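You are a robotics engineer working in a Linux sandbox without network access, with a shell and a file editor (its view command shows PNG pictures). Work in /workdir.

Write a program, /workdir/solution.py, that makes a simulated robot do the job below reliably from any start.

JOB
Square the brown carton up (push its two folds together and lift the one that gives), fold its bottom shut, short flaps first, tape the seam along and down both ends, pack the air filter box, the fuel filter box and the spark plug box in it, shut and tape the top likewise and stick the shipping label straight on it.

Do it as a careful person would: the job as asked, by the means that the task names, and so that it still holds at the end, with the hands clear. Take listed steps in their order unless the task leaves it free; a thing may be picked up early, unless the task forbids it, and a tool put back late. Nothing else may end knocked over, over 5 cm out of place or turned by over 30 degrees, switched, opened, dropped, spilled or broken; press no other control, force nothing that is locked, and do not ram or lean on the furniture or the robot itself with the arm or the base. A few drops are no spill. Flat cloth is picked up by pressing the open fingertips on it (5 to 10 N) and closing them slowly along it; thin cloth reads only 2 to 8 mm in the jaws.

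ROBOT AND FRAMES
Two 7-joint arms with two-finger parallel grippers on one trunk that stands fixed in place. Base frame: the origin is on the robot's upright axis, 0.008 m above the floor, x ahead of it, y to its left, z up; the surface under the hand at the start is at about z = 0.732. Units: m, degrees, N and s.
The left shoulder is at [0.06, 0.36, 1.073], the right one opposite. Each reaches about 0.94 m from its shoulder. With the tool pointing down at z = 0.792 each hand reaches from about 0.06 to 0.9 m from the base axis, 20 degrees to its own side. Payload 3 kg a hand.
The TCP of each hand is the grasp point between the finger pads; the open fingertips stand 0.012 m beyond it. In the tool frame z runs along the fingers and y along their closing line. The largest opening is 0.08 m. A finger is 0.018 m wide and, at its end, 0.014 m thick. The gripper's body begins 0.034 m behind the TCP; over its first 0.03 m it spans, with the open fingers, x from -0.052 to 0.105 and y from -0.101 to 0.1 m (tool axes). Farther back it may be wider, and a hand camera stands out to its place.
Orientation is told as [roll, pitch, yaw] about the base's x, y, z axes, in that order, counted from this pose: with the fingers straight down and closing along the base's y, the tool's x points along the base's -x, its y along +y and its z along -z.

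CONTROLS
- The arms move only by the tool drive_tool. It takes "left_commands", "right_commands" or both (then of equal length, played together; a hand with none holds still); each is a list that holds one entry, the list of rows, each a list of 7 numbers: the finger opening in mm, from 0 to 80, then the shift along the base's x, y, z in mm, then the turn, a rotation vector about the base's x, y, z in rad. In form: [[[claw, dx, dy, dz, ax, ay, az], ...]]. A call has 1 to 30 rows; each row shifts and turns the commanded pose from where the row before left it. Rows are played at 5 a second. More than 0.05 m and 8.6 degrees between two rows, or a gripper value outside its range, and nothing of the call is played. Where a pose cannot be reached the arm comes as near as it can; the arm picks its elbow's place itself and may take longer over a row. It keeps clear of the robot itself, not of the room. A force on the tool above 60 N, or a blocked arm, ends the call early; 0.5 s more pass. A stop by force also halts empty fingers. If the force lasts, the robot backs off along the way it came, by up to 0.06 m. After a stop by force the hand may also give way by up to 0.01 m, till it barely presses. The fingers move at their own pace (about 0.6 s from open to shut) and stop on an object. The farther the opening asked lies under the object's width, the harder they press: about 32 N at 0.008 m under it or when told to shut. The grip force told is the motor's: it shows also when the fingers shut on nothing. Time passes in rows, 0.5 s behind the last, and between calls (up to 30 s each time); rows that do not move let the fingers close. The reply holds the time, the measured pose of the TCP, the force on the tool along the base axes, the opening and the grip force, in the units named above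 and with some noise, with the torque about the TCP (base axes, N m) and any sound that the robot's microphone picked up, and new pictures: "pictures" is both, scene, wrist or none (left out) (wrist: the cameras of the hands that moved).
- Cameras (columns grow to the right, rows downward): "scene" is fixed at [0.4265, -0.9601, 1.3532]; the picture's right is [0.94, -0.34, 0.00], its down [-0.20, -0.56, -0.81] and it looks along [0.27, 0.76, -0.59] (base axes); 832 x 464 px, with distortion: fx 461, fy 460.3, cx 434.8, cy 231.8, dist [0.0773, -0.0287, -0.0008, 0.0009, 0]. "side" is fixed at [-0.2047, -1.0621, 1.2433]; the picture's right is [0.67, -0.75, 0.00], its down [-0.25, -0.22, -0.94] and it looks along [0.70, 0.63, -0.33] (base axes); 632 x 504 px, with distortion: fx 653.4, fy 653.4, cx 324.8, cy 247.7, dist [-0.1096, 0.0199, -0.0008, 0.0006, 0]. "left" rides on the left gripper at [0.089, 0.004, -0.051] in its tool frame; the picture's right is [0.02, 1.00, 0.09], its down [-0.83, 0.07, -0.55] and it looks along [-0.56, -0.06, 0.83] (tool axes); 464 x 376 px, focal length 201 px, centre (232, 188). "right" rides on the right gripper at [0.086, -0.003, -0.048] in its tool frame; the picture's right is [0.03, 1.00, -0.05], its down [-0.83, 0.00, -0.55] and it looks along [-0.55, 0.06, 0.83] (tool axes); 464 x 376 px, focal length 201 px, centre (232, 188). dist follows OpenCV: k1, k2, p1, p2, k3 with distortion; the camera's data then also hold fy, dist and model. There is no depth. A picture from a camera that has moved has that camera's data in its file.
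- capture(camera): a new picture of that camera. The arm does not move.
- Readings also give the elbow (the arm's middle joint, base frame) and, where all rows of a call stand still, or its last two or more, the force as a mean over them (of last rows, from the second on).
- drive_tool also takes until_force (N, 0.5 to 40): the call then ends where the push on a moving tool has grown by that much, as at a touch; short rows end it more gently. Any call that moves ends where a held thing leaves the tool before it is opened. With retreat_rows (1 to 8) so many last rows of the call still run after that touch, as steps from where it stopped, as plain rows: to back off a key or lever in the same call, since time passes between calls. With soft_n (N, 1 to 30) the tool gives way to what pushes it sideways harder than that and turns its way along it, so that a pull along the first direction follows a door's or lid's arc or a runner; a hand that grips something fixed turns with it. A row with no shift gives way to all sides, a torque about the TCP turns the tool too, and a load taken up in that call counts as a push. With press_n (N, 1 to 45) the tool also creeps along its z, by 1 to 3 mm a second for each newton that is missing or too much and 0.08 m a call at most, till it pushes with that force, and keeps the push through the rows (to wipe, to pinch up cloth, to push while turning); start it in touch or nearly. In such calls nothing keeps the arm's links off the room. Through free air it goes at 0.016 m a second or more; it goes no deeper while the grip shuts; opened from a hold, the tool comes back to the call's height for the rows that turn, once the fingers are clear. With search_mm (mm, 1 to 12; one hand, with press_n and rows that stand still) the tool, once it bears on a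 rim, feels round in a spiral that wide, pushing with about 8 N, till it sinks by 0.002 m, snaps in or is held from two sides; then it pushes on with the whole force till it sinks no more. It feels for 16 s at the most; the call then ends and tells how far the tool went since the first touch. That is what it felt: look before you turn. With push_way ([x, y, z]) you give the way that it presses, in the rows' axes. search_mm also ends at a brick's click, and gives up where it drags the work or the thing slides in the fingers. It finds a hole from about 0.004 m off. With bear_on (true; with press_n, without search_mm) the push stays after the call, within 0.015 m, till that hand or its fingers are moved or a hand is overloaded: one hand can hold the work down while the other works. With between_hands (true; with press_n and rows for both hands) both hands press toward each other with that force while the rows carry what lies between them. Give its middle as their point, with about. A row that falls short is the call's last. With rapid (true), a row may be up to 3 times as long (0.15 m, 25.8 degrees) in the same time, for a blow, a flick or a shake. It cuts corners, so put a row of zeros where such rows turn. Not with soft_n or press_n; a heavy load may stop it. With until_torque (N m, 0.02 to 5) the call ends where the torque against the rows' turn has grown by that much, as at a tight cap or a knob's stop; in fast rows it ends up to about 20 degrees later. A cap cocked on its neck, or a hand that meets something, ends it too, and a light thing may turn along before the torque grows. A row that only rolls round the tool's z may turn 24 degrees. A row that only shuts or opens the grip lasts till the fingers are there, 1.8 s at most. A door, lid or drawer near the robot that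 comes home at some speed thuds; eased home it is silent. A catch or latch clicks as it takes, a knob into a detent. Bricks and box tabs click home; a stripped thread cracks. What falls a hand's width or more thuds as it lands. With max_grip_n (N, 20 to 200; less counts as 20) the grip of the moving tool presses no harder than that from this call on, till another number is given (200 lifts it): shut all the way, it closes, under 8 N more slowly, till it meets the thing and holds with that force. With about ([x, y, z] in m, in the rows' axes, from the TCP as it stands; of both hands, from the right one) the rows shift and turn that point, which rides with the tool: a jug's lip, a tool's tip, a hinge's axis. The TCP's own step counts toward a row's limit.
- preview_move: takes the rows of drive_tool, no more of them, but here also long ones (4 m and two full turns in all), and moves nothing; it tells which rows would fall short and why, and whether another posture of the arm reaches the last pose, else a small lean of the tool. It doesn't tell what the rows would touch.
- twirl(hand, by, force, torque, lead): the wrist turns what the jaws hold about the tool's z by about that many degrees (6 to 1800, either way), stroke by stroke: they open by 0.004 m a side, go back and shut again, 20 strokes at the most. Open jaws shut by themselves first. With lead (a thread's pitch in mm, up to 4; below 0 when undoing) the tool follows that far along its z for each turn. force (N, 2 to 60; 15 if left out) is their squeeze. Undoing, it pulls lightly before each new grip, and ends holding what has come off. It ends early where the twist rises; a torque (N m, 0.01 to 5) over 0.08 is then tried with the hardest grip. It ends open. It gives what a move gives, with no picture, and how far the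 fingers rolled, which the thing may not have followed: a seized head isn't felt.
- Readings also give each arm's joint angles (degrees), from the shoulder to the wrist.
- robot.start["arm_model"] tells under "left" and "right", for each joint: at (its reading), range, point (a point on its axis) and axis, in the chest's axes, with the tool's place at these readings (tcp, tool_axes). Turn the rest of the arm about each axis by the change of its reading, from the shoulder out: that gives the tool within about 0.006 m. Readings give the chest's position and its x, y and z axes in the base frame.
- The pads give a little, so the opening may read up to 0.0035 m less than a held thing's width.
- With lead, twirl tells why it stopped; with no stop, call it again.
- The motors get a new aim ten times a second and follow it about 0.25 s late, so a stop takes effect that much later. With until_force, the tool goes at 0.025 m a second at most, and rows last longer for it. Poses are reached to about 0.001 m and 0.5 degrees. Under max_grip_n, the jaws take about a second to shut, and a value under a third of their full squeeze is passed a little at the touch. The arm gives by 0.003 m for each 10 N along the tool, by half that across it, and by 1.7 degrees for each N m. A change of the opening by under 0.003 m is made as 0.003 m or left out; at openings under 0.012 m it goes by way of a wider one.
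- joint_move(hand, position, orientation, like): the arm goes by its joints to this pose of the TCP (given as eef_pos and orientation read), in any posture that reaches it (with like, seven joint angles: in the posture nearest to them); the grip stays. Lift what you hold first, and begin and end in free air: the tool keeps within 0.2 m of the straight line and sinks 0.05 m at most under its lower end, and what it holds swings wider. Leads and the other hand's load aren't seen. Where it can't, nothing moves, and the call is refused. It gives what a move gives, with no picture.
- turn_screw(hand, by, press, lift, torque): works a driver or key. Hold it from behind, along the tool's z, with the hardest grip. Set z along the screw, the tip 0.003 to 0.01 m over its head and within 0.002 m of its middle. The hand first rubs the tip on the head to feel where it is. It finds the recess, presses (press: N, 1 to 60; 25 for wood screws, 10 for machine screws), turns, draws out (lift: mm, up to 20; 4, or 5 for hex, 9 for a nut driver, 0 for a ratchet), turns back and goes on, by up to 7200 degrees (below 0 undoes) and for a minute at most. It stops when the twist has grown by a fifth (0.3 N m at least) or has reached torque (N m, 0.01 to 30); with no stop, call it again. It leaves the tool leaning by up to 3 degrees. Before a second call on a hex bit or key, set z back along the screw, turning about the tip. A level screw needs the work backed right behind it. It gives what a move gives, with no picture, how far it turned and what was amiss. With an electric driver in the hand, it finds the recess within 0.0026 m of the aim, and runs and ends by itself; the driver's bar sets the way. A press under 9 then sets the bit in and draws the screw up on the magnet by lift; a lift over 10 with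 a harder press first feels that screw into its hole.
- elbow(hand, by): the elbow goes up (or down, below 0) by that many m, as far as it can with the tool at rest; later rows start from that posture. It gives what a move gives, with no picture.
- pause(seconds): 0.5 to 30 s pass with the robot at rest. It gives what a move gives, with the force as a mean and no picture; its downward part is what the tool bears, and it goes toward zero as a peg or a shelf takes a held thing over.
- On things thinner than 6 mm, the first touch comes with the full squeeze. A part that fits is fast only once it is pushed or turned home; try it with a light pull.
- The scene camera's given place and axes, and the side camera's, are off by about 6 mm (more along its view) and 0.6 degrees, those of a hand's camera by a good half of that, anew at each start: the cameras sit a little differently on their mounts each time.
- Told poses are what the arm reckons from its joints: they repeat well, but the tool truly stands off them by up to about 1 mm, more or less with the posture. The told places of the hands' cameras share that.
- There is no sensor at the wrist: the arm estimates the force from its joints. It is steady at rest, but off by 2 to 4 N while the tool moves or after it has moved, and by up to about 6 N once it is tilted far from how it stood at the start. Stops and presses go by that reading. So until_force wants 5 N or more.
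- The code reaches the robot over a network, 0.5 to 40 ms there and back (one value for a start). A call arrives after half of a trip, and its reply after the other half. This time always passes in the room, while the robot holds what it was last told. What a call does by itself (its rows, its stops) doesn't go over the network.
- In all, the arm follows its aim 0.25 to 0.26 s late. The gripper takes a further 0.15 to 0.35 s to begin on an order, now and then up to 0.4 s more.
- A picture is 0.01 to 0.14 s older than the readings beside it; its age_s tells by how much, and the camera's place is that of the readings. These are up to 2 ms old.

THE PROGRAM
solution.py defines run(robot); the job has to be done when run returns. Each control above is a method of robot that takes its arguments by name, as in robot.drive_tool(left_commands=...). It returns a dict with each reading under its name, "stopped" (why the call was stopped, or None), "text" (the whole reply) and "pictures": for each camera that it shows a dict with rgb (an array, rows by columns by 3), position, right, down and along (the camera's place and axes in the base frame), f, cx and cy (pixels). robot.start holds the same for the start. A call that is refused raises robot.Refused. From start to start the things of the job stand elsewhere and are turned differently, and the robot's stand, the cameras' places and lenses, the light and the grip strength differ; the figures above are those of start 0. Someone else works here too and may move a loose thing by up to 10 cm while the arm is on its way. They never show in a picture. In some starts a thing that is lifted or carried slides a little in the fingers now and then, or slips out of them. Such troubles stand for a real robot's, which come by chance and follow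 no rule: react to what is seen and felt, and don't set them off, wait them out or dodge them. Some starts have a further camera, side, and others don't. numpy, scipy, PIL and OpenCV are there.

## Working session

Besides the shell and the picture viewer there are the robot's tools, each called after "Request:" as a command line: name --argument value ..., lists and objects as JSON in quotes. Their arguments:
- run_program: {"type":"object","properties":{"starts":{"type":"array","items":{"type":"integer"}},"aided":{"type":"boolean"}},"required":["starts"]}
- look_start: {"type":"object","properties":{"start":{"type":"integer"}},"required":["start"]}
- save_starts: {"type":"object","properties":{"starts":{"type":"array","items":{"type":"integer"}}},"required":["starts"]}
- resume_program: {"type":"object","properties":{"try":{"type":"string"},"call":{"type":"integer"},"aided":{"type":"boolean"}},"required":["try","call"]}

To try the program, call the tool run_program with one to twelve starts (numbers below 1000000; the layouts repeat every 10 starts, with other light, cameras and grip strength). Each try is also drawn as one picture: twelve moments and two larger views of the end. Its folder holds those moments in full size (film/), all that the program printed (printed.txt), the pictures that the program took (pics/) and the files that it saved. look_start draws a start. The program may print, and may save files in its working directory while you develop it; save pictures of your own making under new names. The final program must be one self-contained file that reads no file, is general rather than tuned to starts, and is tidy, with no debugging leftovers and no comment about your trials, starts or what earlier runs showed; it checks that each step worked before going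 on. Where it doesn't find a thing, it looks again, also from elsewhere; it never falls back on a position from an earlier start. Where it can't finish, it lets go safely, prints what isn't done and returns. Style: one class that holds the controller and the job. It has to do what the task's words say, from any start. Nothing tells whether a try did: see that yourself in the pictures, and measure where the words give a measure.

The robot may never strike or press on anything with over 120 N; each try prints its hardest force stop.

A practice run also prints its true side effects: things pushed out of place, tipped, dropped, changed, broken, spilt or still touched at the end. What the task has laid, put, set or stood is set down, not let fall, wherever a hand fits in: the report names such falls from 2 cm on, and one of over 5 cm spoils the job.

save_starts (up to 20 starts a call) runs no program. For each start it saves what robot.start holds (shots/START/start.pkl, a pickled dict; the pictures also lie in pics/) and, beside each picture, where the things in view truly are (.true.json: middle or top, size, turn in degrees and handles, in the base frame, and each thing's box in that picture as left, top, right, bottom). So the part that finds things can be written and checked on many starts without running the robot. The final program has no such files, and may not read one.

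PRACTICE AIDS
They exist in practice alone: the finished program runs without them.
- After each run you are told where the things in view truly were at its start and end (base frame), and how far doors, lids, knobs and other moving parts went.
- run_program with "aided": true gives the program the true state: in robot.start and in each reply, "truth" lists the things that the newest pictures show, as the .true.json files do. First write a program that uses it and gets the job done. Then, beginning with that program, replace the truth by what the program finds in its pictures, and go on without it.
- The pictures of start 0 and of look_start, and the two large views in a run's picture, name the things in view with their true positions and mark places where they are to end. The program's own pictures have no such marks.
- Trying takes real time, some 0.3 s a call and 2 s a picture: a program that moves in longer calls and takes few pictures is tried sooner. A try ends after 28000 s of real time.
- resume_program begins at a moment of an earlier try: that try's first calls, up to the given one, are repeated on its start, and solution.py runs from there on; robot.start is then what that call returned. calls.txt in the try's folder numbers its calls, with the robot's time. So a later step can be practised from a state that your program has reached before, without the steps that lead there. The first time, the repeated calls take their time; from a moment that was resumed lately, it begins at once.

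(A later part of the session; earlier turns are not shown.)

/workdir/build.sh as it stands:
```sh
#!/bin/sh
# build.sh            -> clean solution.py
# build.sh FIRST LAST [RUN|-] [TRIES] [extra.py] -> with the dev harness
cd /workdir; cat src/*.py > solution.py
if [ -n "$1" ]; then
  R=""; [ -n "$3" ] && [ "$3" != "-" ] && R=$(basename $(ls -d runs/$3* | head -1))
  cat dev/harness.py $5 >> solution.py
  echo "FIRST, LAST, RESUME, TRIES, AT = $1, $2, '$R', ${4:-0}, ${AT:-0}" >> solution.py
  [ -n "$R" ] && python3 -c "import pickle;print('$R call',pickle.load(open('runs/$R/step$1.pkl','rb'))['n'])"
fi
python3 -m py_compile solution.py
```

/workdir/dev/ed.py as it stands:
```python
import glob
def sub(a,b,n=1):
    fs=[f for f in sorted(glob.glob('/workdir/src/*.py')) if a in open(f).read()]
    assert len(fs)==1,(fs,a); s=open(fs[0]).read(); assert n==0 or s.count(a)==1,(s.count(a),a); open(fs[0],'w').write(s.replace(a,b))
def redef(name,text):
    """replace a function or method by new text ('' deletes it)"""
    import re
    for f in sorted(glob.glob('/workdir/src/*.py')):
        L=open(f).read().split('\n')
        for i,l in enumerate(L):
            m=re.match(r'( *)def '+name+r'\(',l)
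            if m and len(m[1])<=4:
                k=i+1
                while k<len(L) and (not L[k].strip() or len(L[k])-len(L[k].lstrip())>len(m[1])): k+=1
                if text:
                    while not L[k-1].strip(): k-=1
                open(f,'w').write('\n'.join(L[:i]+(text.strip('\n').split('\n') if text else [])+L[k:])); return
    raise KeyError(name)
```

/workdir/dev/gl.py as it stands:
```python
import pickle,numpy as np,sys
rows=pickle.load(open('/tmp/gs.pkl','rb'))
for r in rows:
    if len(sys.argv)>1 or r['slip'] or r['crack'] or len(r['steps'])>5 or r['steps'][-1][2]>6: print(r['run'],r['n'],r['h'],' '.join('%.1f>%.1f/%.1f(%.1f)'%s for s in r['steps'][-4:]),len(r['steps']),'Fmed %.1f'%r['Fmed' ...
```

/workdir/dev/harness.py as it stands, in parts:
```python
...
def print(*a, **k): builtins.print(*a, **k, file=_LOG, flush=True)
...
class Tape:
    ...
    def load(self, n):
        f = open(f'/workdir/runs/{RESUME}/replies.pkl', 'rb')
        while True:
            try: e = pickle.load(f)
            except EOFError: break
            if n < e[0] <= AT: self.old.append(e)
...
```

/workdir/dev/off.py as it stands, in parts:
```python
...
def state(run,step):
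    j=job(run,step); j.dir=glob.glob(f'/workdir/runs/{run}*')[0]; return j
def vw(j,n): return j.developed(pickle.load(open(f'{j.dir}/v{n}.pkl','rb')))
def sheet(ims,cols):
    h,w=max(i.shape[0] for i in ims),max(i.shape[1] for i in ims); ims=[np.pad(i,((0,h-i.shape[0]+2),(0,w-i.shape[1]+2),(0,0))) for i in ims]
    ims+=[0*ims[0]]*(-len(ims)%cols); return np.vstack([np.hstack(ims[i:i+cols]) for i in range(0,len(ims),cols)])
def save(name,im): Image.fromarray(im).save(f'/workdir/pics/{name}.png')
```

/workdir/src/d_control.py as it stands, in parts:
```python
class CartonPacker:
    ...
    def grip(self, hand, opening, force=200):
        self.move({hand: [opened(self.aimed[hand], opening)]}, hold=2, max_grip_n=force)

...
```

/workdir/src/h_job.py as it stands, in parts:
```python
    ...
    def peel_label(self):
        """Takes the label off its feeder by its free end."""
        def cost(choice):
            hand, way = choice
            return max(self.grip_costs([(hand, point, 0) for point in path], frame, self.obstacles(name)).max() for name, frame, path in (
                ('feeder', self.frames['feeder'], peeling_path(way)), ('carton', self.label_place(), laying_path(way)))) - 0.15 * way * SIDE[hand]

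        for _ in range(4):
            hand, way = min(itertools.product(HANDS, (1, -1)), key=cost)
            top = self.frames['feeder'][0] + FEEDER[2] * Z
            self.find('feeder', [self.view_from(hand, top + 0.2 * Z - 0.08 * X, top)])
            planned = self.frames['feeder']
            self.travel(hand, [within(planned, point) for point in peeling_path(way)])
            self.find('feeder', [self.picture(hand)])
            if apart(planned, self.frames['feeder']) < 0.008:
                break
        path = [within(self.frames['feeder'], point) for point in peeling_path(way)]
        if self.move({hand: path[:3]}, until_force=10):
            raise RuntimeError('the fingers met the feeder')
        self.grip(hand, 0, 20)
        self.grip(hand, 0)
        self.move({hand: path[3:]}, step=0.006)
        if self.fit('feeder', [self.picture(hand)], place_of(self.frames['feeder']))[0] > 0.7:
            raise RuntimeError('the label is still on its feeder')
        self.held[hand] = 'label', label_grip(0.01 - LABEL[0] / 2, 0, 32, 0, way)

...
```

View /workdir/pics/o.png

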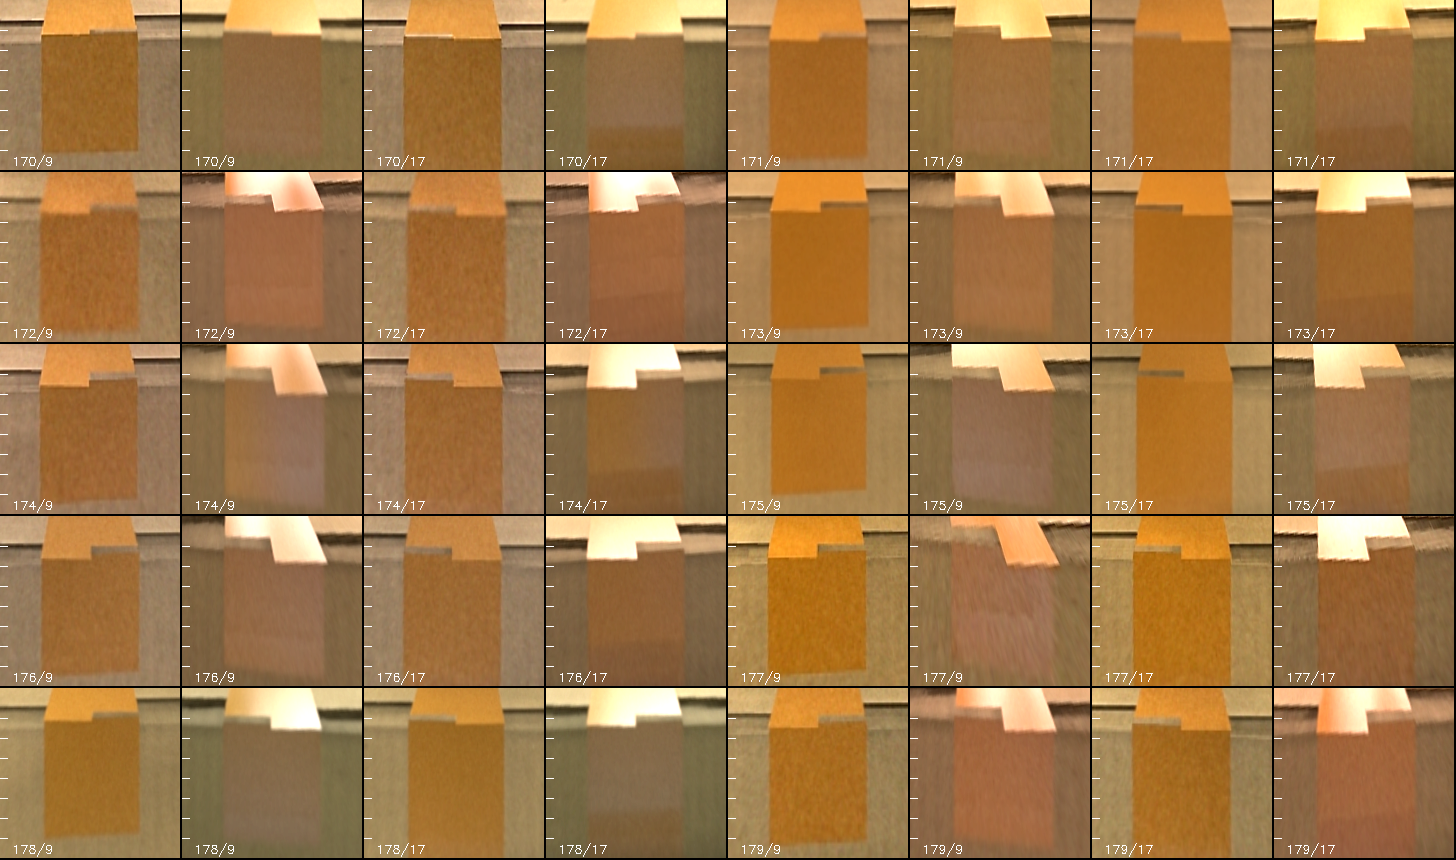

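```bash
cd /workdir && python3 - <<'EOF'
exec(open('dev/ed.py').read())
sub('''        self.grip(hand, 0, 20)
        self.grip(hand, 0)
''','''        self.grip(hand, 0, 20)
''')
EOF
python3 - <<'EOF'
exec(open('/workdir/dev/off.py').read())
j=state('152_start172',18)
save('o',sheet([vw(j,n)['rgb'] for n in (520,524,525,590,634,636)],3))
EOF
```

```text
(no output)
```

View /workdir/pics/o.png

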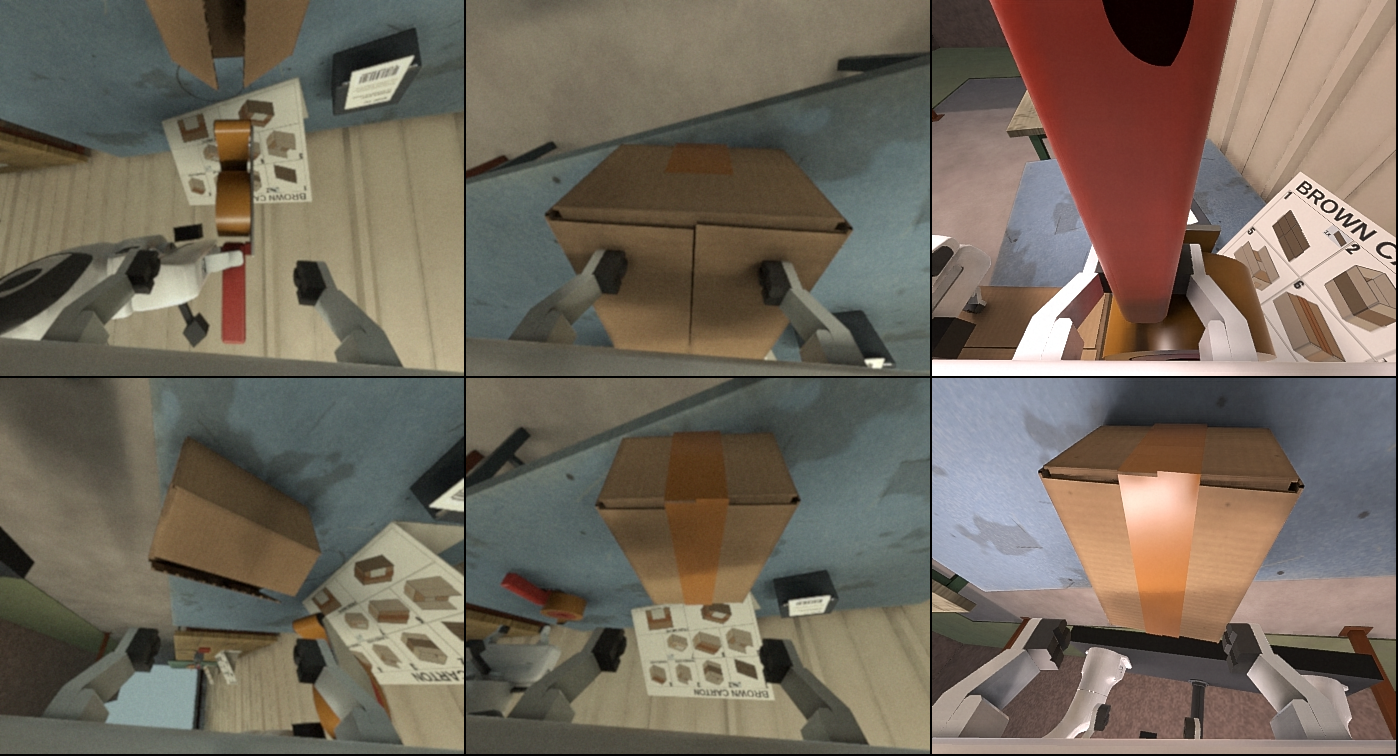

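```bash
cd /workdir && python3 dev/gs.py 152 && python3 dev/gl.py | cut -c1-170; python3 -c "
import pickle,numpy as np
r=pickle.load(open('/tmp/gs.pkl','rb')); print(np.percentile([x['Fmed'] for x in r],[0,10,50,100]).round(1), np.percentile([x['Fmin'] for x in r],[0,10,50]).round(1))"; ./build.sh 0 23 - 4
```

```text
57
152_start174 64 l 60.1>53.8/1.4(1.8) 59.7>53.8/0.0(1.7) 60.1>53.8/1.9(1.7) 59.7>53.5/2.6(1.8) 6 Fmed 2.3  
[2.2 2.4 3.3 5. ] [1.7 2.1 2.9]
```

Request:
run_program --starts '[180,181,182,183,184,185,186,187,188,189]' --aided true

```text
start 180: the program ran to its end; ended at 1469 s after 682 calls; force stops 0; side effects: none; picture: runs/154_start180/film.png
truly, at the start (base frame, m): brown carton middle [0.659, -0.336, 0.734], turned -97.0 degrees; air filter box middle [0.63, -0.121, 0.751], turned -107.0 degrees; brown carton inside top [0.615, -0.33, 0.81], turned -97.0 degrees; fuel filter box middle [0.738, -0.162, 0.751], turned 170.0 degrees; spark plug box middle [0.693, 0.0, 0.745], turned 77.0 degrees; shipping label middle [0.796, -0.023, 0.807], turned -119.0 degrees; brown carton back bottom flap middle [0.552, -0.473, 0.743], turned to 0.0 degrees (shut 90.0, open 0.0); brown carton right bottom flap middle [0.552, -0.508, 0.736], turned to -0.0 degrees (shut 90.0, open 0.0); brown carton back wall middle [0.641, -0.484, 0.743], turned to 178.0 degrees (shut 90.0, open 0.0); brown carton right wall middle [0.636, -0.519, 0.736], turned to 2.0 degrees (shut 90.0, open 0.0); brown carton front bottom flap middle [0.571, -0.324, 0.734], turned to 0.0 degrees (shut 90.0, open 0.0); label feeder middle [0.819, -0.035, 0.769], turned -119.0 degrees; brown carton left bottom flap middle [0.58, -0.29, 0.74], turned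 to 0.0 degrees (shut 90.0, open 0.0); brown carton back top flap middle [0.729, -0.495, 0.743], turned to 0.0 degrees (shut 90.0, open 0.0); brown carton right top flap middle [0.72, -0.53, 0.736], turned to -0.0 degrees (shut 90.0, open 0.0); brown carton left wall middle [0.664, -0.301, 0.74], turned to 2.0 degrees (shut 90.0, open 0.0)
truly, at the end (base frame, m): brown carton middle [0.627, -0.224, 0.784], turned 174.0 degrees; air filter box middle [0.638, -0.164, 0.754], turned -96.0 degrees; brown carton inside top [0.635, -0.148, 0.74], turned 174.0 degrees; fuel filter box middle [0.643, -0.134, 0.792], turned -96.0 degrees; spark plug box middle [0.584, -0.126, 0.752], turned 82.0 degrees; shipping label middle [0.632, -0.121, 0.837], turned -96.0 degrees; brown carton front top flap middle [0.631, -0.186, 0.835], turned to 90.3 degrees (shut 90.0, open 0.0); brown carton right top flap middle [0.56, -0.139, 0.83], turned to 91.8 degrees (shut 90.0, open 0.0); brown carton right wall middle [0.522, -0.136, 0.784], turned to 89.0 degrees (shut 90.0, open 0.0); brown carton back top flap middle [0.636, -0.109, 0.835], turned to 90.4 degrees (shut 90.0, open 0.0); brown carton left top flap middle [0.707, -0.155, 0.831], turned to 90.8 degrees (shut 90.0, open 0.0); brown carton front bottom flap middle [0.631, -0.186, 0.734], turned to 90.0 degrees (shut 90.0, open 0.0); brown carton right bottom flap middle [0.56, -0.139, 0.737], turned to 89.7 degrees (shut 90.0, open 0.0)
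truly, parts that move: brown carton back bottom flap turns from 90 (shut) to 0 (open) degrees: 0 at the start, -87 to 90.4 on the way, 90 at the end; brown carton right bottom flap turns from 90 (shut) to 0 (open) degrees: -0 at the start, -0 to 148.6 on the way, 89.7 at the end; brown carton back wall turns from 90 (shut) to 0 (open) degrees: 178 at the start, 45 to 178 on the way, 91 at the end; brown carton right wall turns from 90 (shut) to 0 (open) degrees: 2 at the start, 2 to 135 on the way, 89 at the end; brown carton front bottom flap turns from 90 (shut) to 0 (open) degrees: 0 at the start, -87.4 to 90.5 on the way, 90 at the end; brown carton left bottom flap turns from 90 (shut) to 0 (open) degrees: 0 at the start, 0 to 153.3 on the way, 90.2 at the end; brown carton back top flap turns from 90 (shut) to 0 (open) degrees: 0 at the start, -85.9 to 90.4 on the way, 90.4 at the end; brown carton right top flap turns from 90 (shut) to 0 (open) degrees: -0 at the start, -0 to 151.1 on the way, 91.8 at the end

start 181: the program ran to its end; ended at 1423 s after 656 calls; force stops 0; side effects: none; picture: runs/154_start181/film.png
truly, at the start (base frame, m): brown carton middle [0.755, -0.373, 0.745], turned -107.0 degrees; air filter box middle [0.618, -0.2, 0.762], turned 130.0 degrees; brown carton inside top [0.712, -0.359, 0.822], turned -107.0 degrees; fuel filter box middle [0.798, -0.079, 0.762], turned -23.0 degrees; spark plug box middle [0.736, -0.163, 0.757], turned -96.0 degrees; shipping label middle [0.918, -0.122, 0.819], turned -97.0 degrees; brown carton back bottom flap middle [0.626, -0.489, 0.754], turned to 0.0 degrees (shut 90.0, open 0.0); brown carton right bottom flap middle [0.619, -0.524, 0.748], turned to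 -0.0 degrees (shut 90.0, open 0.0); brown carton front bottom flap middle [0.67, -0.346, 0.745], turned to 0.0 degrees (shut 90.0, open 0.0); brown carton left bottom flap middle [0.684, -0.314, 0.752], turned to 0.0 degrees (shut 90.0, open 0.0); brown carton back wall middle [0.71, -0.516, 0.754], turned to 178.0 degrees (shut 90.0, open 0.0); brown carton right wall middle [0.7, -0.55, 0.748], turned to 2.0 degrees (shut 90.0, open 0.0); brown carton left wall middle [0.766, -0.339, 0.752], turned to 2.0 degrees (shut 90.0, open 0.0)
truly, at the end (base frame, m): brown carton middle [0.669, -0.012, 0.796], turned 173.0 degrees; air filter box middle [0.681, 0.046, 0.766], turned 83.0 degrees; brown carton inside top [0.678, 0.064, 0.751], turned 173.0 degrees; fuel filter box middle [0.681, 0.048, 0.803], turned -97.0 degrees; spark plug box middle [0.627, 0.087, 0.764], turned -99.0 degrees; shipping label middle [0.678, 0.092, 0.848], turned -97.0 degrees; brown carton right top flap middle [0.604, 0.074, 0.841], turned to 92.0 degrees (shut 90.0, open 0.0); brown carton right wall middle [0.566, 0.078, 0.796], turned to 88.9 degrees (shut 90.0, open 0.0); brown carton back top flap middle [0.68, 0.103, 0.846], turned to 90.4 degrees (shut 90.0, open 0.0); brown carton back wall middle [0.685, 0.141, 0.796], turned to 91.1 degrees (shut 90.0, open 0.0)
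truly, parts that move: brown carton back bottom flap turns from 90 (shut) to 0 (open) degrees: 0 at the start, -87.4 to 90.4 on the way, 90 at the end; brown carton right bottom flap turns from 90 (shut) to 0 (open) degrees: -0 at the start, -0 to 147.5 on the way, 89.7 at the end; brown carton front bottom flap turns from 90 (shut) to 0 (open) degrees: 0 at the start, -88.1 to 90.5 on the way, 90 at the end; brown carton left bottom flap turns from 90 (shut) to 0 (open) degrees: 0 at the start, 0 to 154.9 on the way, 91.2 at the end; brown carton back wall turns from 90 (shut) to 0 (open) degrees: 178 at the start, 45 to 178 on the way, 91.1 at the end; brown carton right wall turns from 90 (shut) to 0 (open) degrees: 2 at the start, 2 to 135 on the way, 88.9 at the end; brown carton left wall turns from 90 (shut) to 0 (open) degrees: 2 at the start, 2 to 135 on the way, 88.9 at the end; brown carton back top flap turns from 90 (shut) to 0 (open) degrees: 0 at the start, -86.9 to 90.4 on the way, 90.4 at the end

start 182: the program ran to its end; ended at 1356 s after 647 calls; force stops 0; side effects: none; picture: runs/154_start182/film.png
truly, at the start (base frame, m): brown carton middle [0.738, -0.039, 0.744], turned -107.0 degrees; air filter box middle [0.62, 0.221, 0.761], turned 145.0 degrees; brown carton inside top [0.695, -0.026, 0.821], turned -107.0 degrees; fuel filter box middle [0.765, 0.164, 0.761], turned 137.0 degrees; spark plug box middle [0.752, 0.316, 0.756], turned 100.0 degrees; shipping label middle [0.933, 0.18, 0.817], turned -78.0 degrees; brown carton back bottom flap middle [0.609, -0.156, 0.753], turned to 0.0 degrees (shut 90.0, open 0.0); brown carton back wall middle [0.694, -0.182, 0.753], turned to 178.0 degrees (shut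 90.0, open 0.0); brown carton right bottom flap middle [0.603, -0.191, 0.747], turned to -0.0 degrees (shut 90.0, open 0.0); brown carton right wall middle [0.684, -0.216, 0.747], turned to 2.0 degrees (shut 90.0, open 0.0); brown carton back top flap middle [0.779, -0.208, 0.753], turned to 0.0 degrees (shut 90.0, open 0.0); brown carton right top flap middle [0.765, -0.24, 0.747], turned to -0.0 degrees (shut 90.0, open 0.0); brown carton front bottom flap middle [0.653, -0.013, 0.744], turned to 0.0 degrees (shut 90.0, open 0.0); brown carton left bottom flap middle [0.667, 0.02, 0.751], turned to 0.0 degrees (shut 90.0, open 0.0); brown carton left wall middle [0.748, -0.005, 0.751], turned to 2.0 degrees (shut 90.0, open 0.0); brown carton front top flap middle [0.823, -0.064, 0.744], turned to 0.0 degrees (shut 90.0, open 0.0)
truly, at the end (base frame, m): brown carton middle [0.663, -0.1, 0.795], turned 168.0 degrees; air filter box middle [0.681, -0.041, 0.765], turned -102.0 degrees; brown carton inside top [0.679, -0.025, 0.75], turned 168.0 degrees; fuel filter box middle [0.683, -0.042, 0.803], turned 78.0 degrees; spark plug box middle [0.621, -0.029, 0.763], turned -103.0 degrees; shipping label middle [0.68, 0.0, 0.847], turned -101.0 degrees
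truly, parts that move: brown carton back bottom flap turns from 90 (shut) to 0 (open) degrees: 0 at the start, -87.8 to 90.5 on the way, 90 at the end; brown carton back wall turns from 90 (shut) to 0 (open) degrees: 178 at the start, 45 to 178 on the way, 91 at the end; brown carton right bottom flap turns from 90 (shut) to 0 (open) degrees: -0 at the start, -0 to 152.4 on the way, 89.7 at the end; brown carton right wall turns from 90 (shut) to 0 (open) degrees: 2 at the start, 2 to 135 on the way, 89 at the end; brown carton back top flap turns from 90 (shut) to 0 (open) degrees: 0 at the start, -86.8 to 90.4 on the way, 90.4 at the end; brown carton right top flap turns from 90 (shut) to 0 (open) degrees: -0 at the start, -0 to 149.4 on the way, 91.2 at the end; brown carton front bottom flap turns from 90 (shut) to 0 (open) degrees: 0 at the start, -88 to 90.5 on the way, 90 at the end; brown carton left bottom flap turns from 90 (shut) to 0 (open) degrees: 0 at the start, 0 to 151.3 on the way, 89.7 at the end

start 183: the program ran to its end; ended at 1440 s after 658 calls; force stops 0; side effects: none; picture: runs/154_start183/film.png
truly, at the start (base frame, m): brown carton middle [0.74, 0.001, 0.749], turned -104.0 degrees; air filter box middle [0.659, 0.206, 0.767], turned -112.0 degrees; brown carton inside top [0.696, 0.012, 0.825], turned -104.0 degrees; fuel filter box middle [0.793, 0.19, 0.767], turned 109.0 degrees; spark plug box middle [0.747, 0.299, 0.761], turned 175.0 degrees; shipping label middle [0.91, 0.198, 0.822], turned -93.0 degrees; brown carton right bottom flap middle [0.613, -0.158, 0.751], turned to -0.0 degrees (shut 90.0, open 0.0); brown carton back bottom flap middle [0.618, -0.123, 0.758], turned to 0.0 degrees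 (shut 90.0, open 0.0); brown carton right wall middle [0.696, -0.179, 0.751], turned to 2.0 degrees (shut 90.0, open 0.0); brown carton back wall middle [0.704, -0.144, 0.758], turned to 178.0 degrees (shut 90.0, open 0.0); brown carton right top flap middle [0.778, -0.198, 0.751], turned to -0.0 degrees (shut 90.0, open 0.0); brown carton back top flap middle [0.79, -0.165, 0.758], turned to 0.0 degrees (shut 90.0, open 0.0); brown carton front bottom flap middle [0.653, 0.022, 0.749], turned to 0.0 degrees (shut 90.0, open 0.0); brown carton left bottom flap middle [0.665, 0.056, 0.755], turned to 0.0 degrees (shut 90.0, open 0.0); brown carton left wall middle [0.748, 0.036, 0.755], turned to 2.0 degrees (shut 90.0, open 0.0); brown carton front top flap middle [0.826, -0.02, 0.749], turned to 0.0 degrees (shut 90.0, open 0.0)
truly, at the end (base frame, m): brown carton middle [0.661, -0.162, 0.799], turned 167.0 degrees; air filter box middle [0.679, -0.1, 0.771], turned 77.0 degrees; brown carton inside top [0.678, -0.087, 0.755], turned 167.0 degrees; fuel filter box middle [0.679, -0.104, 0.811], turned 76.0 degrees; spark plug box middle [0.619, -0.088, 0.768], turned 79.0 degrees; shipping label middle [0.678, -0.064, 0.852], turned -103.0 degrees; brown carton front top flap middle [0.669, -0.124, 0.85], turned to 90.3 degrees (shut 90.0, open 0.0); brown carton right top flap middle [0.605, -0.068, 0.844], turned to 93.6 degrees (shut 90.0, open 0.0); brown carton right wall middle [0.567, -0.06, 0.799], turned to 88.3 degrees (shut 90.0, open 0.0)
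truly, parts that move: brown carton right bottom flap turns from 90 (shut) to 0 (open) degrees: -0 at the start, -0 to 148.2 on the way, 89.7 at the end; brown carton back bottom flap turns from 90 (shut) to 0 (open) degrees: 0 at the start, -87.2 to 90.4 on the way, 90 at the end; brown carton right wall turns from 90 (shut) to 0 (open) degrees: 2 at the start, 2 to 135 on the way, 88.3 at the end; brown carton back wall turns from 90 (shut) to 0 (open) degrees: 178 at the start, 45 to 178 on the way, 91.7 at the end; brown carton right top flap turns from 90 (shut) to 0 (open) degrees: -0 at the start, -0 to 154 on the way, 93.6 at the end; brown carton back top flap turns from 90 (shut) to 0 (open) degrees: 0 at the start, -85.9 to 90.4 on the way, 90.4 at the end; brown carton front bottom flap turns from 90 (shut) to 0 (open) degrees: 0 at the start, -88.1 to 90.5 on the way, 90 at the end; brown carton left bottom flap turns from 90 (shut) to 0 (open) degrees: 0 at the start, 0 to 153.4 on the way, 90.3 at the end

start 184: the program ran to its end; ended at 1304 s after 604 calls; force stops 0; side effects: none; picture: runs/154_start184/film.png
truly, at the start (base frame, m): brown carton middle [0.715, -0.127, 0.746], turned -93.0 degrees; air filter box middle [0.621, 0.074, 0.764], turned 13.0 degrees; brown carton inside top [0.671, -0.124, 0.823], turned -93.0 degrees; fuel filter box middle [0.771, 0.091, 0.764], turned -116.0 degrees; spark plug box middle [0.753, 0.312, 0.758], turned -92.0 degrees; shipping label middle [0.873, 0.174, 0.82], turned -87.0 degrees; brown carton back bottom flap middle [0.619, -0.272, 0.755], turned to 0.0 degrees (shut 90.0, open 0.0); brown carton back wall middle [0.707, -0.277, 0.755], turned to 178.0 degrees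 (shut 90.0, open 0.0); brown carton right bottom flap middle [0.621, -0.307, 0.749], turned to -0.0 degrees (shut 90.0, open 0.0); brown carton right wall middle [0.705, -0.312, 0.749], turned to 2.0 degrees (shut 90.0, open 0.0); brown carton front bottom flap middle [0.627, -0.122, 0.746], turned to 0.0 degrees (shut 90.0, open 0.0); brown carton left bottom flap middle [0.633, -0.087, 0.753], turned to 0.0 degrees (shut 90.0, open 0.0); brown carton left wall middle [0.717, -0.092, 0.753], turned to 2.0 degrees (shut 90.0, open 0.0); brown carton back top flap middle [0.796, -0.281, 0.755], turned to 0.0 degrees (shut 90.0, open 0.0); brown carton right top flap middle [0.79, -0.316, 0.749], turned to -0.0 degrees (shut 90.0, open 0.0); brown carton front top flap middle [0.804, -0.132, 0.746], turned to 0.0 degrees (shut 90.0, open 0.0)
truly, at the end (base frame, m): brown carton middle [0.649, -0.088, 0.797], turned 171.0 degrees; air filter box middle [0.663, -0.028, 0.768], turned 82.0 degrees; brown carton inside top [0.661, -0.012, 0.752], turned 171.0 degrees; fuel filter box middle [0.664, -0.027, 0.807], turned 81.0 degrees; spark plug box middle [0.602, -0.018, 0.765], turned 81.0 degrees; shipping label middle [0.657, 0.015, 0.849], turned -100.0 degrees
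truly, parts that move: brown carton back bottom flap turns from 90 (shut) to 0 (open) degrees: 0 at the start, -87.8 to 90.4 on the way, 90 at the end; brown carton back wall turns from 90 (shut) to 0 (open) degrees: 178 at the start, 45.2 to 178 on the way, 91.6 at the end; brown carton right bottom flap turns from 90 (shut) to 0 (open) degrees: -0 at the start, -0 to 145.8 on the way, 89.7 at the end; brown carton right wall turns from 90 (shut) to 0 (open) degrees: 2 at the start, 2 to 134.8 on the way, 88.4 at the end; brown carton front bottom flap turns from 90 (shut) to 0 (open) degrees: 0 at the start, -87.3 to 90.5 on the way, 90 at the end; brown carton left bottom flap turns from 90 (shut) to 0 (open) degrees: 0 at the start, 0 to 155.9 on the way, 91.8 at the end; brown carton left wall turns from 90 (shut) to 0 (open) degrees: 2 at the start, 2 to 134.8 on the way, 88.4 at the end; brown carton back top flap turns from 90 (shut) to 0 (open) degrees: 0 at the start, -87.7 to 90.4 on the way, 90.4 at the end

start 185: the program ran to its end; ended at 1424 s after 665 calls; force stops 0; side effects: none; picture: runs/154_start185/film.png
truly, at the start (base frame, m): brown carton middle [0.7, -0.16, 0.742], turned -59.0 degrees; air filter box middle [0.595, 0.088, 0.761], turned 113.0 degrees; brown carton inside top [0.662, -0.183, 0.818], turned -59.0 degrees; fuel filter box middle [0.834, 0.032, 0.761], turned 166.0 degrees; spark plug box middle [0.685, 0.201, 0.755], turned -113.0 degrees; shipping label middle [0.905, 0.225, 0.815], turned -95.0 degrees; brown carton front bottom flap middle [0.624, -0.206, 0.742], turned to 0.0 degrees (shut 90.0, open 0.0); brown carton left bottom flap middle [0.609, -0.174, 0.748], turned to 0.0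 degrees (shut 90.0, open 0.0); brown carton back bottom flap middle [0.701, -0.335, 0.751], turned to 0.0 degrees (shut 90.0, open 0.0); brown carton left wall middle [0.682, -0.13, 0.748], turned to 2.0 degrees (shut 90.0, open 0.0); brown carton back wall middle [0.777, -0.289, 0.751], turned to 178.0 degrees (shut 90.0, open 0.0); brown carton left top flap middle [0.755, -0.087, 0.748], turned to 0.0 degrees (shut 90.0, open 0.0); brown carton front top flap middle [0.776, -0.115, 0.742], turned to 0.0 degrees (shut 90.0, open 0.0); brown carton back top flap middle [0.854, -0.243, 0.751], turned to 0.0 degrees (shut 90.0, open 0.0); label feeder middle [0.931, 0.222, 0.777], turned -95.0 degrees
truly, at the end (base frame, m): brown carton middle [0.668, -0.087, 0.792], turned 164.0 degrees; air filter box middle [0.688, -0.025, 0.766], turned -105.0 degrees; brown carton inside top [0.689, -0.013, 0.748], turned 164.0 degrees; fuel filter box middle [0.688, -0.03, 0.809], turned 75.0 degrees; spark plug box middle [0.627, -0.009, 0.762], turned 73.0 degrees; shipping label middle [0.69, 0.012, 0.845], turned -106.0 degrees
truly, parts that move: brown carton front bottom flap turns from 90 (shut) to 0 (open) degrees: 0 at the start, -88.3 to 90.4 on the way, 90 at the end; brown carton left bottom flap turns from 90 (shut) to 0 (open) degrees: 0 at the start, 0 to 152.7 on the way, 89.7 at the end; brown carton back bottom flap turns from 90 (shut) to 0 (open) degrees: 0 at the start, -87.9 to 90.4 on the way, 90 at the end; brown carton left wall turns from 90 (shut) to 0 (open) degrees: 2 at the start, 2 to 135 on the way, 87.5 at the end; brown carton back wall turns from 90 (shut) to 0 (open) degrees: 178 at the start, 45 to 178 on the way, 92.5 at the end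; brown carton left top flap turns from 90 (shut) to 0 (open) degrees: 0 at the start, -2.1 to 151.5 on the way, 92.1 at the end; brown carton front top flap turns from 90 (shut) to 0 (open) degrees: 0 at the start, -86.8 to 90.4 on the way, 90.3 at the end; brown carton back top flap turns from 90 (shut) to 0 (open) degrees: 0 at the start, -86.5 to 90.3 on the way, 90.3 at the end

start 186: the program ran to its end; ended at 1300 s after 593 calls; force stops 0; side effects: none; picture: runs/154_start186/film.png
truly, at the start (base frame, m): brown carton middle [0.703, -0.138, 0.747], turned -86.0 degrees; air filter box middle [0.68, 0.252, 0.765], turned 167.0 degrees; brown carton inside top [0.658, -0.141, 0.824], turned -86.0 degrees; fuel filter box middle [0.796, 0.106, 0.765], turned 158.0 degrees; spark plug box middle [0.667, 0.14, 0.759], turned 64.0 degrees; shipping label middle [0.857, 0.215, 0.821], turned -112.0 degrees; brown carton back bottom flap middle [0.625, -0.294, 0.756], turned to 0.0 degrees (shut 90.0, open 0.0); brown carton front bottom flap middle [0.614, -0.144, 0.747], turned to 0.0 degrees (shut 90.0, open 0.0); brown carton left bottom flap middle [0.616, -0.109, 0.754], turned to 0.0 degrees (shut 90.0, open 0.0); brown carton right bottom flap middle [0.632, -0.328, 0.75], turned to -0.0 degrees (shut 90.0, open 0.0); brown carton back wall middle [0.714, -0.287, 0.756], turned to 178.0 degrees (shut 90.0, open 0.0); brown carton left wall middle [0.7, -0.103, 0.754], turned to 2.0 degrees (shut 90.0, open 0.0); brown carton right wall middle [0.716, -0.322, 0.75], turned to 2.0 degrees (shut 90.0, open 0.0); brown carton back top flap middle [0.802, -0.281, 0.756], turned to 0.0 degrees (shut 90.0, open 0.0); brown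 carton front top flap middle [0.791, -0.131, 0.747], turned to 0.0 degrees (shut 90.0, open 0.0); brown carton left top flap middle [0.785, -0.096, 0.754], turned to 0.0 degrees (shut 90.0, open 0.0)
truly, at the end (base frame, m): brown carton middle [0.649, -0.151, 0.798], turned 169.0 degrees; air filter box middle [0.665, -0.091, 0.769], turned -101.0 degrees; brown carton inside top [0.663, -0.076, 0.753], turned 169.0 degrees; fuel filter box middle [0.667, -0.092, 0.808], turned -101.0 degrees; spark plug box middle [0.608, -0.081, 0.766], turned 81.0 degrees; shipping label middle [0.663, -0.052, 0.85], turned -101.0 degrees; brown carton front top flap middle [0.656, -0.114, 0.848], turned to 90.3 degrees (shut 90.0, open 0.0); brown carton right top flap middle [0.589, -0.06, 0.842], turned to 94.5 degrees (shut 90.0, open 0.0)
truly, parts that move: brown carton back bottom flap turns from 90 (shut) to 0 (open) degrees: 0 at the start, -87.6 to 90.4 on the way, 90 at the end; brown carton front bottom flap turns from 90 (shut) to 0 (open) degrees: 0 at the start, -88.4 to 90.5 on the way, 90 at the end; brown carton left bottom flap turns from 90 (shut) to 0 (open) degrees: 0 at the start, 0 to 155 on the way, 91.3 at the end; brown carton right bottom flap turns from 90 (shut) to 0 (open) degrees: -0 at the start, -0 to 148.7 on the way, 89.7 at the end; brown carton back wall turns from 90 (shut) to 0 (open) degrees: 178 at the start, 45 to 178 on the way, 91.5 at the end; brown carton left wall turns from 90 (shut) to 0 (open) degrees: 2 at the start, 2 to 135 on the way, 88.5 at the end; brown carton right wall turns from 90 (shut) to 0 (open) degrees: 2 at the start, 2 to 135 on the way, 88.5 at the end; brown carton back top flap turns from 90 (shut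) to 0 (open) degrees: 0 at the start, -85.9 to 90.4 on the way, 90.4 at the end

start 187: the program ran to its end; ended at 1435 s after 675 calls; force stops 0; side effects: none; picture: runs/154_start187/film.png
truly, at the start (base frame, m): brown carton middle [0.726, -0.034, 0.739], turned -82.0 degrees; air filter box middle [0.591, 0.195, 0.759], turned 64.0 degrees; brown carton inside top [0.682, -0.041, 0.816], turned -82.0 degrees; fuel filter box middle [0.64, 0.332, 0.759], turned 108.0 degrees; spark plug box middle [0.894, 0.14, 0.752], turned 132.0 degrees; shipping label middle [0.85, 0.282, 0.812], turned -80.0 degrees; brown carton back bottom flap middle [0.659, -0.195, 0.748], turned to 0.0 degrees (shut 90.0, open 0.0); brown carton right bottom flap middle [0.668, -0.229, 0.742], turned to -0.0 degrees (shut 90.0, open 0.0); brown carton front bottom flap middle [0.638, -0.047, 0.739], turned to 0.0 degrees (shut 90.0, open 0.0); brown carton left bottom flap middle [0.637, -0.011, 0.746], turned to 0.0 degrees (shut 90.0, open 0.0); brown carton back wall middle [0.747, -0.183, 0.748], turned to 178.0 degrees (shut 90.0, open 0.0); brown carton right wall middle [0.752, -0.217, 0.742], turned to 2.0 degrees (shut 90.0, open 0.0); brown carton left wall middle [0.721, 0.001, 0.746], turned to 2.0 degrees (shut 90.0, open 0.0); brown carton back top flap middle [0.835, -0.17, 0.748], turned to 0.0 degrees (shut 90.0, open 0.0); brown carton right top flap middle [0.836, -0.205, 0.742], turned to -0.0 degrees (shut 90.0, open 0.0); brown carton front top flap middle [0.814, -0.021, 0.739], turned to 0.0 degrees (shut 90.0, open 0.0)
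truly, at the end (base frame, m): brown carton middle [0.652, -0.079, 0.79], turned 170.0 degrees; air filter box middle [0.667, -0.015, 0.764], turned 81.0 degrees; brown carton inside top [0.665, -0.003, 0.745], turned 170.0 degrees; fuel filter box middle [0.666, -0.019, 0.807], turned 81.0 degrees; spark plug box middle [0.601, -0.01, 0.759], turned 82.0 degrees; shipping label middle [0.664, 0.019, 0.842], turned -100.0 degrees
truly, parts that move: brown carton back bottom flap turns from 90 (shut) to 0 (open) degrees: 0 at the start, -88.3 to 90.4 on the way, 90 at the end; brown carton right bottom flap turns from 90 (shut) to 0 (open) degrees: -0 at the start, -0 to 149.4 on the way, 89.7 at the end; brown carton front bottom flap turns from 90 (shut) to 0 (open) degrees: 0 at the start, -87.7 to 90.5 on the way, 90 at the end; brown carton left bottom flap turns from 90 (shut) to 0 (open) degrees: 0 at the start, 0 to 154.8 on the way, 89.7 at the end; brown carton back wall turns from 90 (shut) to 0 (open) degrees: 178 at the start, 45 to 178 on the way, 91.7 at the end; brown carton right wall turns from 90 (shut) to 0 (open) degrees: 2 at the start, 2 to 135 on the way, 88.3 at the end; brown carton left wall turns from 90 (shut) to 0 (open) degrees: 2 at the start, 2 to 135 on the way, 88.3 at the end; brown carton back top flap turns from 90 (shut) to 0 (open) degrees: 0 at the start, -86.5 to 90.4 on the way, 90.3 at the end

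start 188: the program ran to its end; ended at 1388 s after 655 calls; force stops 0; side effects: none; picture: runs/154_start188/film.png
truly, at the start (base frame, m): brown carton middle [0.662, -0.298, 0.745], turned -68.0 degrees; air filter box middle [0.61, 0.009, 0.763], turned 96.0 degrees; brown carton inside top [0.62, -0.314, 0.822], turned -68.0 degrees; fuel filter box middle [0.884, -0.201, 0.763], turned -73.0 degrees; spark plug box middle [0.716, -0.054, 0.757], turned -37.0 degrees; shipping label middle [0.905, -0.04, 0.819], turned -90.0 degrees; label feeder middle [0.931, -0.04, 0.781], turned -90.0 degrees; brown carton left bottom flap middle [0.57, -0.297, 0.752], turned to 0.0 degrees (shut 90.0, open 0.0); brown carton front bottom flap middle [0.579, -0.331, 0.745], turned to 0.0 degrees (shut 90.0, open 0.0); brown carton left top flap middle [0.728, -0.234, 0.752], turned to 0.0 degrees (shut 90.0, open 0.0); brown carton back bottom flap middle [0.634, -0.47, 0.754], turned to 0.0 degrees (shut 90.0, open 0.0); brown carton left wall middle [0.649, -0.265, 0.752], turned to 2.0 degrees (shut 90.0, open 0.0); brown carton right bottom flap middle [0.65, -0.501, 0.748], turned to -0.0 degrees (shut 90.0, open 0.0); brown carton front top flap middle [0.744, -0.266, 0.745], turned to 0.0 degrees (shut 90.0, open 0.0); brown carton back wall middle [0.717, -0.438, 0.754], turned to 178.0 degrees (shut 90.0, open 0.0)
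truly, at the end (base frame, m): brown carton middle [0.61, -0.252, 0.796], turned 167.0 degrees; air filter box middle [0.627, -0.192, 0.766], turned -102.0 degrees; brown carton inside top [0.627, -0.178, 0.751], turned 167.0 degrees; fuel filter box middle [0.636, -0.164, 0.805], turned -103.0 degrees; spark plug box middle [0.567, -0.18, 0.764], turned -103.0 degrees; shipping label middle [0.628, -0.153, 0.848], turned -103.0 degrees; brown carton front top flap middle [0.619, -0.215, 0.846], turned to 90.3 degrees (shut 90.0, open 0.0); brown carton right top flap middle [0.553, -0.159, 0.842], turned to 91.2 degrees (shut 90.0, open 0.0); brown carton right wall middle [0.515, -0.152, 0.796], turned to 87.5 degrees (shut 90.0, open 0.0); brown carton back top flap middle [0.63, -0.139, 0.846], turned to 90.3 degrees (shut 90.0, open 0.0); brown carton left top flap middle [0.696, -0.195, 0.842], turned to 91.5 degrees (shut 90.0, open 0.0); brown carton front bottom flap middle [0.619, -0.215, 0.745], turned to 90.0 degrees (shut 90.0, open 0.0); brown carton right bottom flap middle [0.553, -0.159, 0.749], turned to 89.7 degrees (shut 90.0, open 0.0); red tape gun middle [0.674, -0.68, 0.772], turned 46.0 degrees; brown carton left wall middle [0.733, -0.202, 0.796], turned to 87.5 degrees (shut 90.0, open 0.0); brown carton left bottom flap middle [0.696, -0.195, 0.749], turned to 89.7 degrees (shut 90.0, open 0.0)
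truly, parts that move: brown carton left bottom flap turns from 90 (shut) to 0 (open) degrees: 0 at the start, 0 to 151.9 on the way, 89.7 at the end; brown carton front bottom flap turns from 90 (shut) to 0 (open) degrees: 0 at the start, -88.3 to 90.4 on the way, 90 at the end; brown carton left top flap turns from 90 (shut) to 0 (open) degrees: 0 at the start, -1.5 to 150.7 on the way, 91.5 at the end; brown carton back bottom flap turns from 90 (shut) to 0 (open) degrees: 0 at the start, -86.2 to 90.3 on the way, 90 at the end; brown carton left wall turns from 90 (shut) to 0 (open) degrees: 2 at the start, 2 to 134.3 on the way, 87.5 at the end; brown carton right bottom flap turns from 90 (shut) to 0 (open) degrees: -0 at the start, -0 to 149.3 on the way, 89.7 at the end; brown carton front top flap turns from 90 (shut) to 0 (open) degrees: 0 at the start, -87.7 to 90.4 on the way, 90.3 at the end; brown carton back wall turns from 90 (shut) to 0 (open) degrees: 178 at the start, 45.7 to 178 on the way, 92.5 at the end

start 189: the program ran to its end; ended at 1374 s after 636 calls; force stops 0; side effects: none; picture: runs/154_start189/film.png
truly, at the start (base frame, m): brown carton middle [0.72, -0.077, 0.74], turned -84.0 degrees; air filter box middle [0.787, 0.089, 0.76], turned 13.0 degrees; brown carton inside top [0.676, -0.082, 0.817], turned -84.0 degrees; fuel filter box middle [0.902, 0.119, 0.76], turned -57.0 degrees; spark plug box middle [0.595, 0.175, 0.753], turned 97.0 degrees; shipping label middle [0.841, 0.239, 0.813], turned -88.0 degrees; brown carton back bottom flap middle [0.647, -0.235, 0.749], turned to 0.0 degrees (shut 90.0, open 0.0); brown carton right bottom flap middle [0.655, -0.27, 0.743], turned to -0.0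 degrees (shut 90.0, open 0.0); brown carton front bottom flap middle [0.632, -0.086, 0.74], turned to 0.0 degrees (shut 90.0, open 0.0); brown carton back wall middle [0.736, -0.226, 0.749], turned to 178.0 degrees (shut 90.0, open 0.0); brown carton left bottom flap middle [0.632, -0.051, 0.746], turned to 0.0 degrees (shut 90.0, open 0.0); brown carton right wall middle [0.739, -0.262, 0.743], turned to 2.0 degrees (shut 90.0, open 0.0); brown carton left wall middle [0.717, -0.042, 0.746], turned to 2.0 degrees (shut 90.0, open 0.0); brown carton back top flap middle [0.824, -0.217, 0.749], turned to 0.0 degrees (shut 90.0, open 0.0); brown carton right top flap middle [0.824, -0.253, 0.743], turned to -0.0 degrees (shut 90.0, open 0.0); label feeder middle [0.867, 0.24, 0.776], turned -88.0 degrees
truly, at the end (base frame, m): brown carton middle [0.65, -0.127, 0.791], turned 171.0 degrees; air filter box middle [0.665, -0.062, 0.765], turned -98.0 degrees; brown carton inside top [0.661, -0.051, 0.746], turned 171.0 degrees; fuel filter box middle [0.665, -0.067, 0.808], turned 82.0 degrees; spark plug box middle [0.61, -0.058, 0.76], turned -97.0 degrees; shipping label middle [0.662, -0.027, 0.843], turned -99.0 degrees; brown carton front top flap middle [0.656, -0.089, 0.841], turned to 90.3 degrees (shut 90.0, open 0.0)
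truly, parts that move: brown carton back bottom flap turns from 90 (shut) to 0 (open) degrees: 0 at the start, -88.4 to 90.5 on the way, 90 at the end; brown carton right bottom flap turns from 90 (shut) to 0 (open) degrees: -0 at the start, -0 to 145.4 on the way, 89.7 at the end; brown carton front bottom flap turns from 90 (shut) to 0 (open) degrees: 0 at the start, -86.8 to 90.6 on the way, 90 at the end; brown carton back wall turns from 90 (shut) to 0 (open) degrees: 178 at the start, 45 to 178 on the way, 90.7 at the end; brown carton left bottom flap turns from 90 (shut) to 0 (open) degrees: 0 at the start, 0 to 154.9 on the way, 89.7 at the end; brown carton right wall turns from 90 (shut) to 0 (open) degrees: 2 at the start, 2 to 135 on the way, 89.3 at the end; brown carton left wall turns from 90 (shut) to 0 (open) degrees: 2 at the start, 2 to 135 on the way, 89.3 at the end; brown carton back top flap turns from 90 (shut) to 0 (open) degrees: 0 at the start, -87 to 90.4 on the way, 90.4 at the end
```

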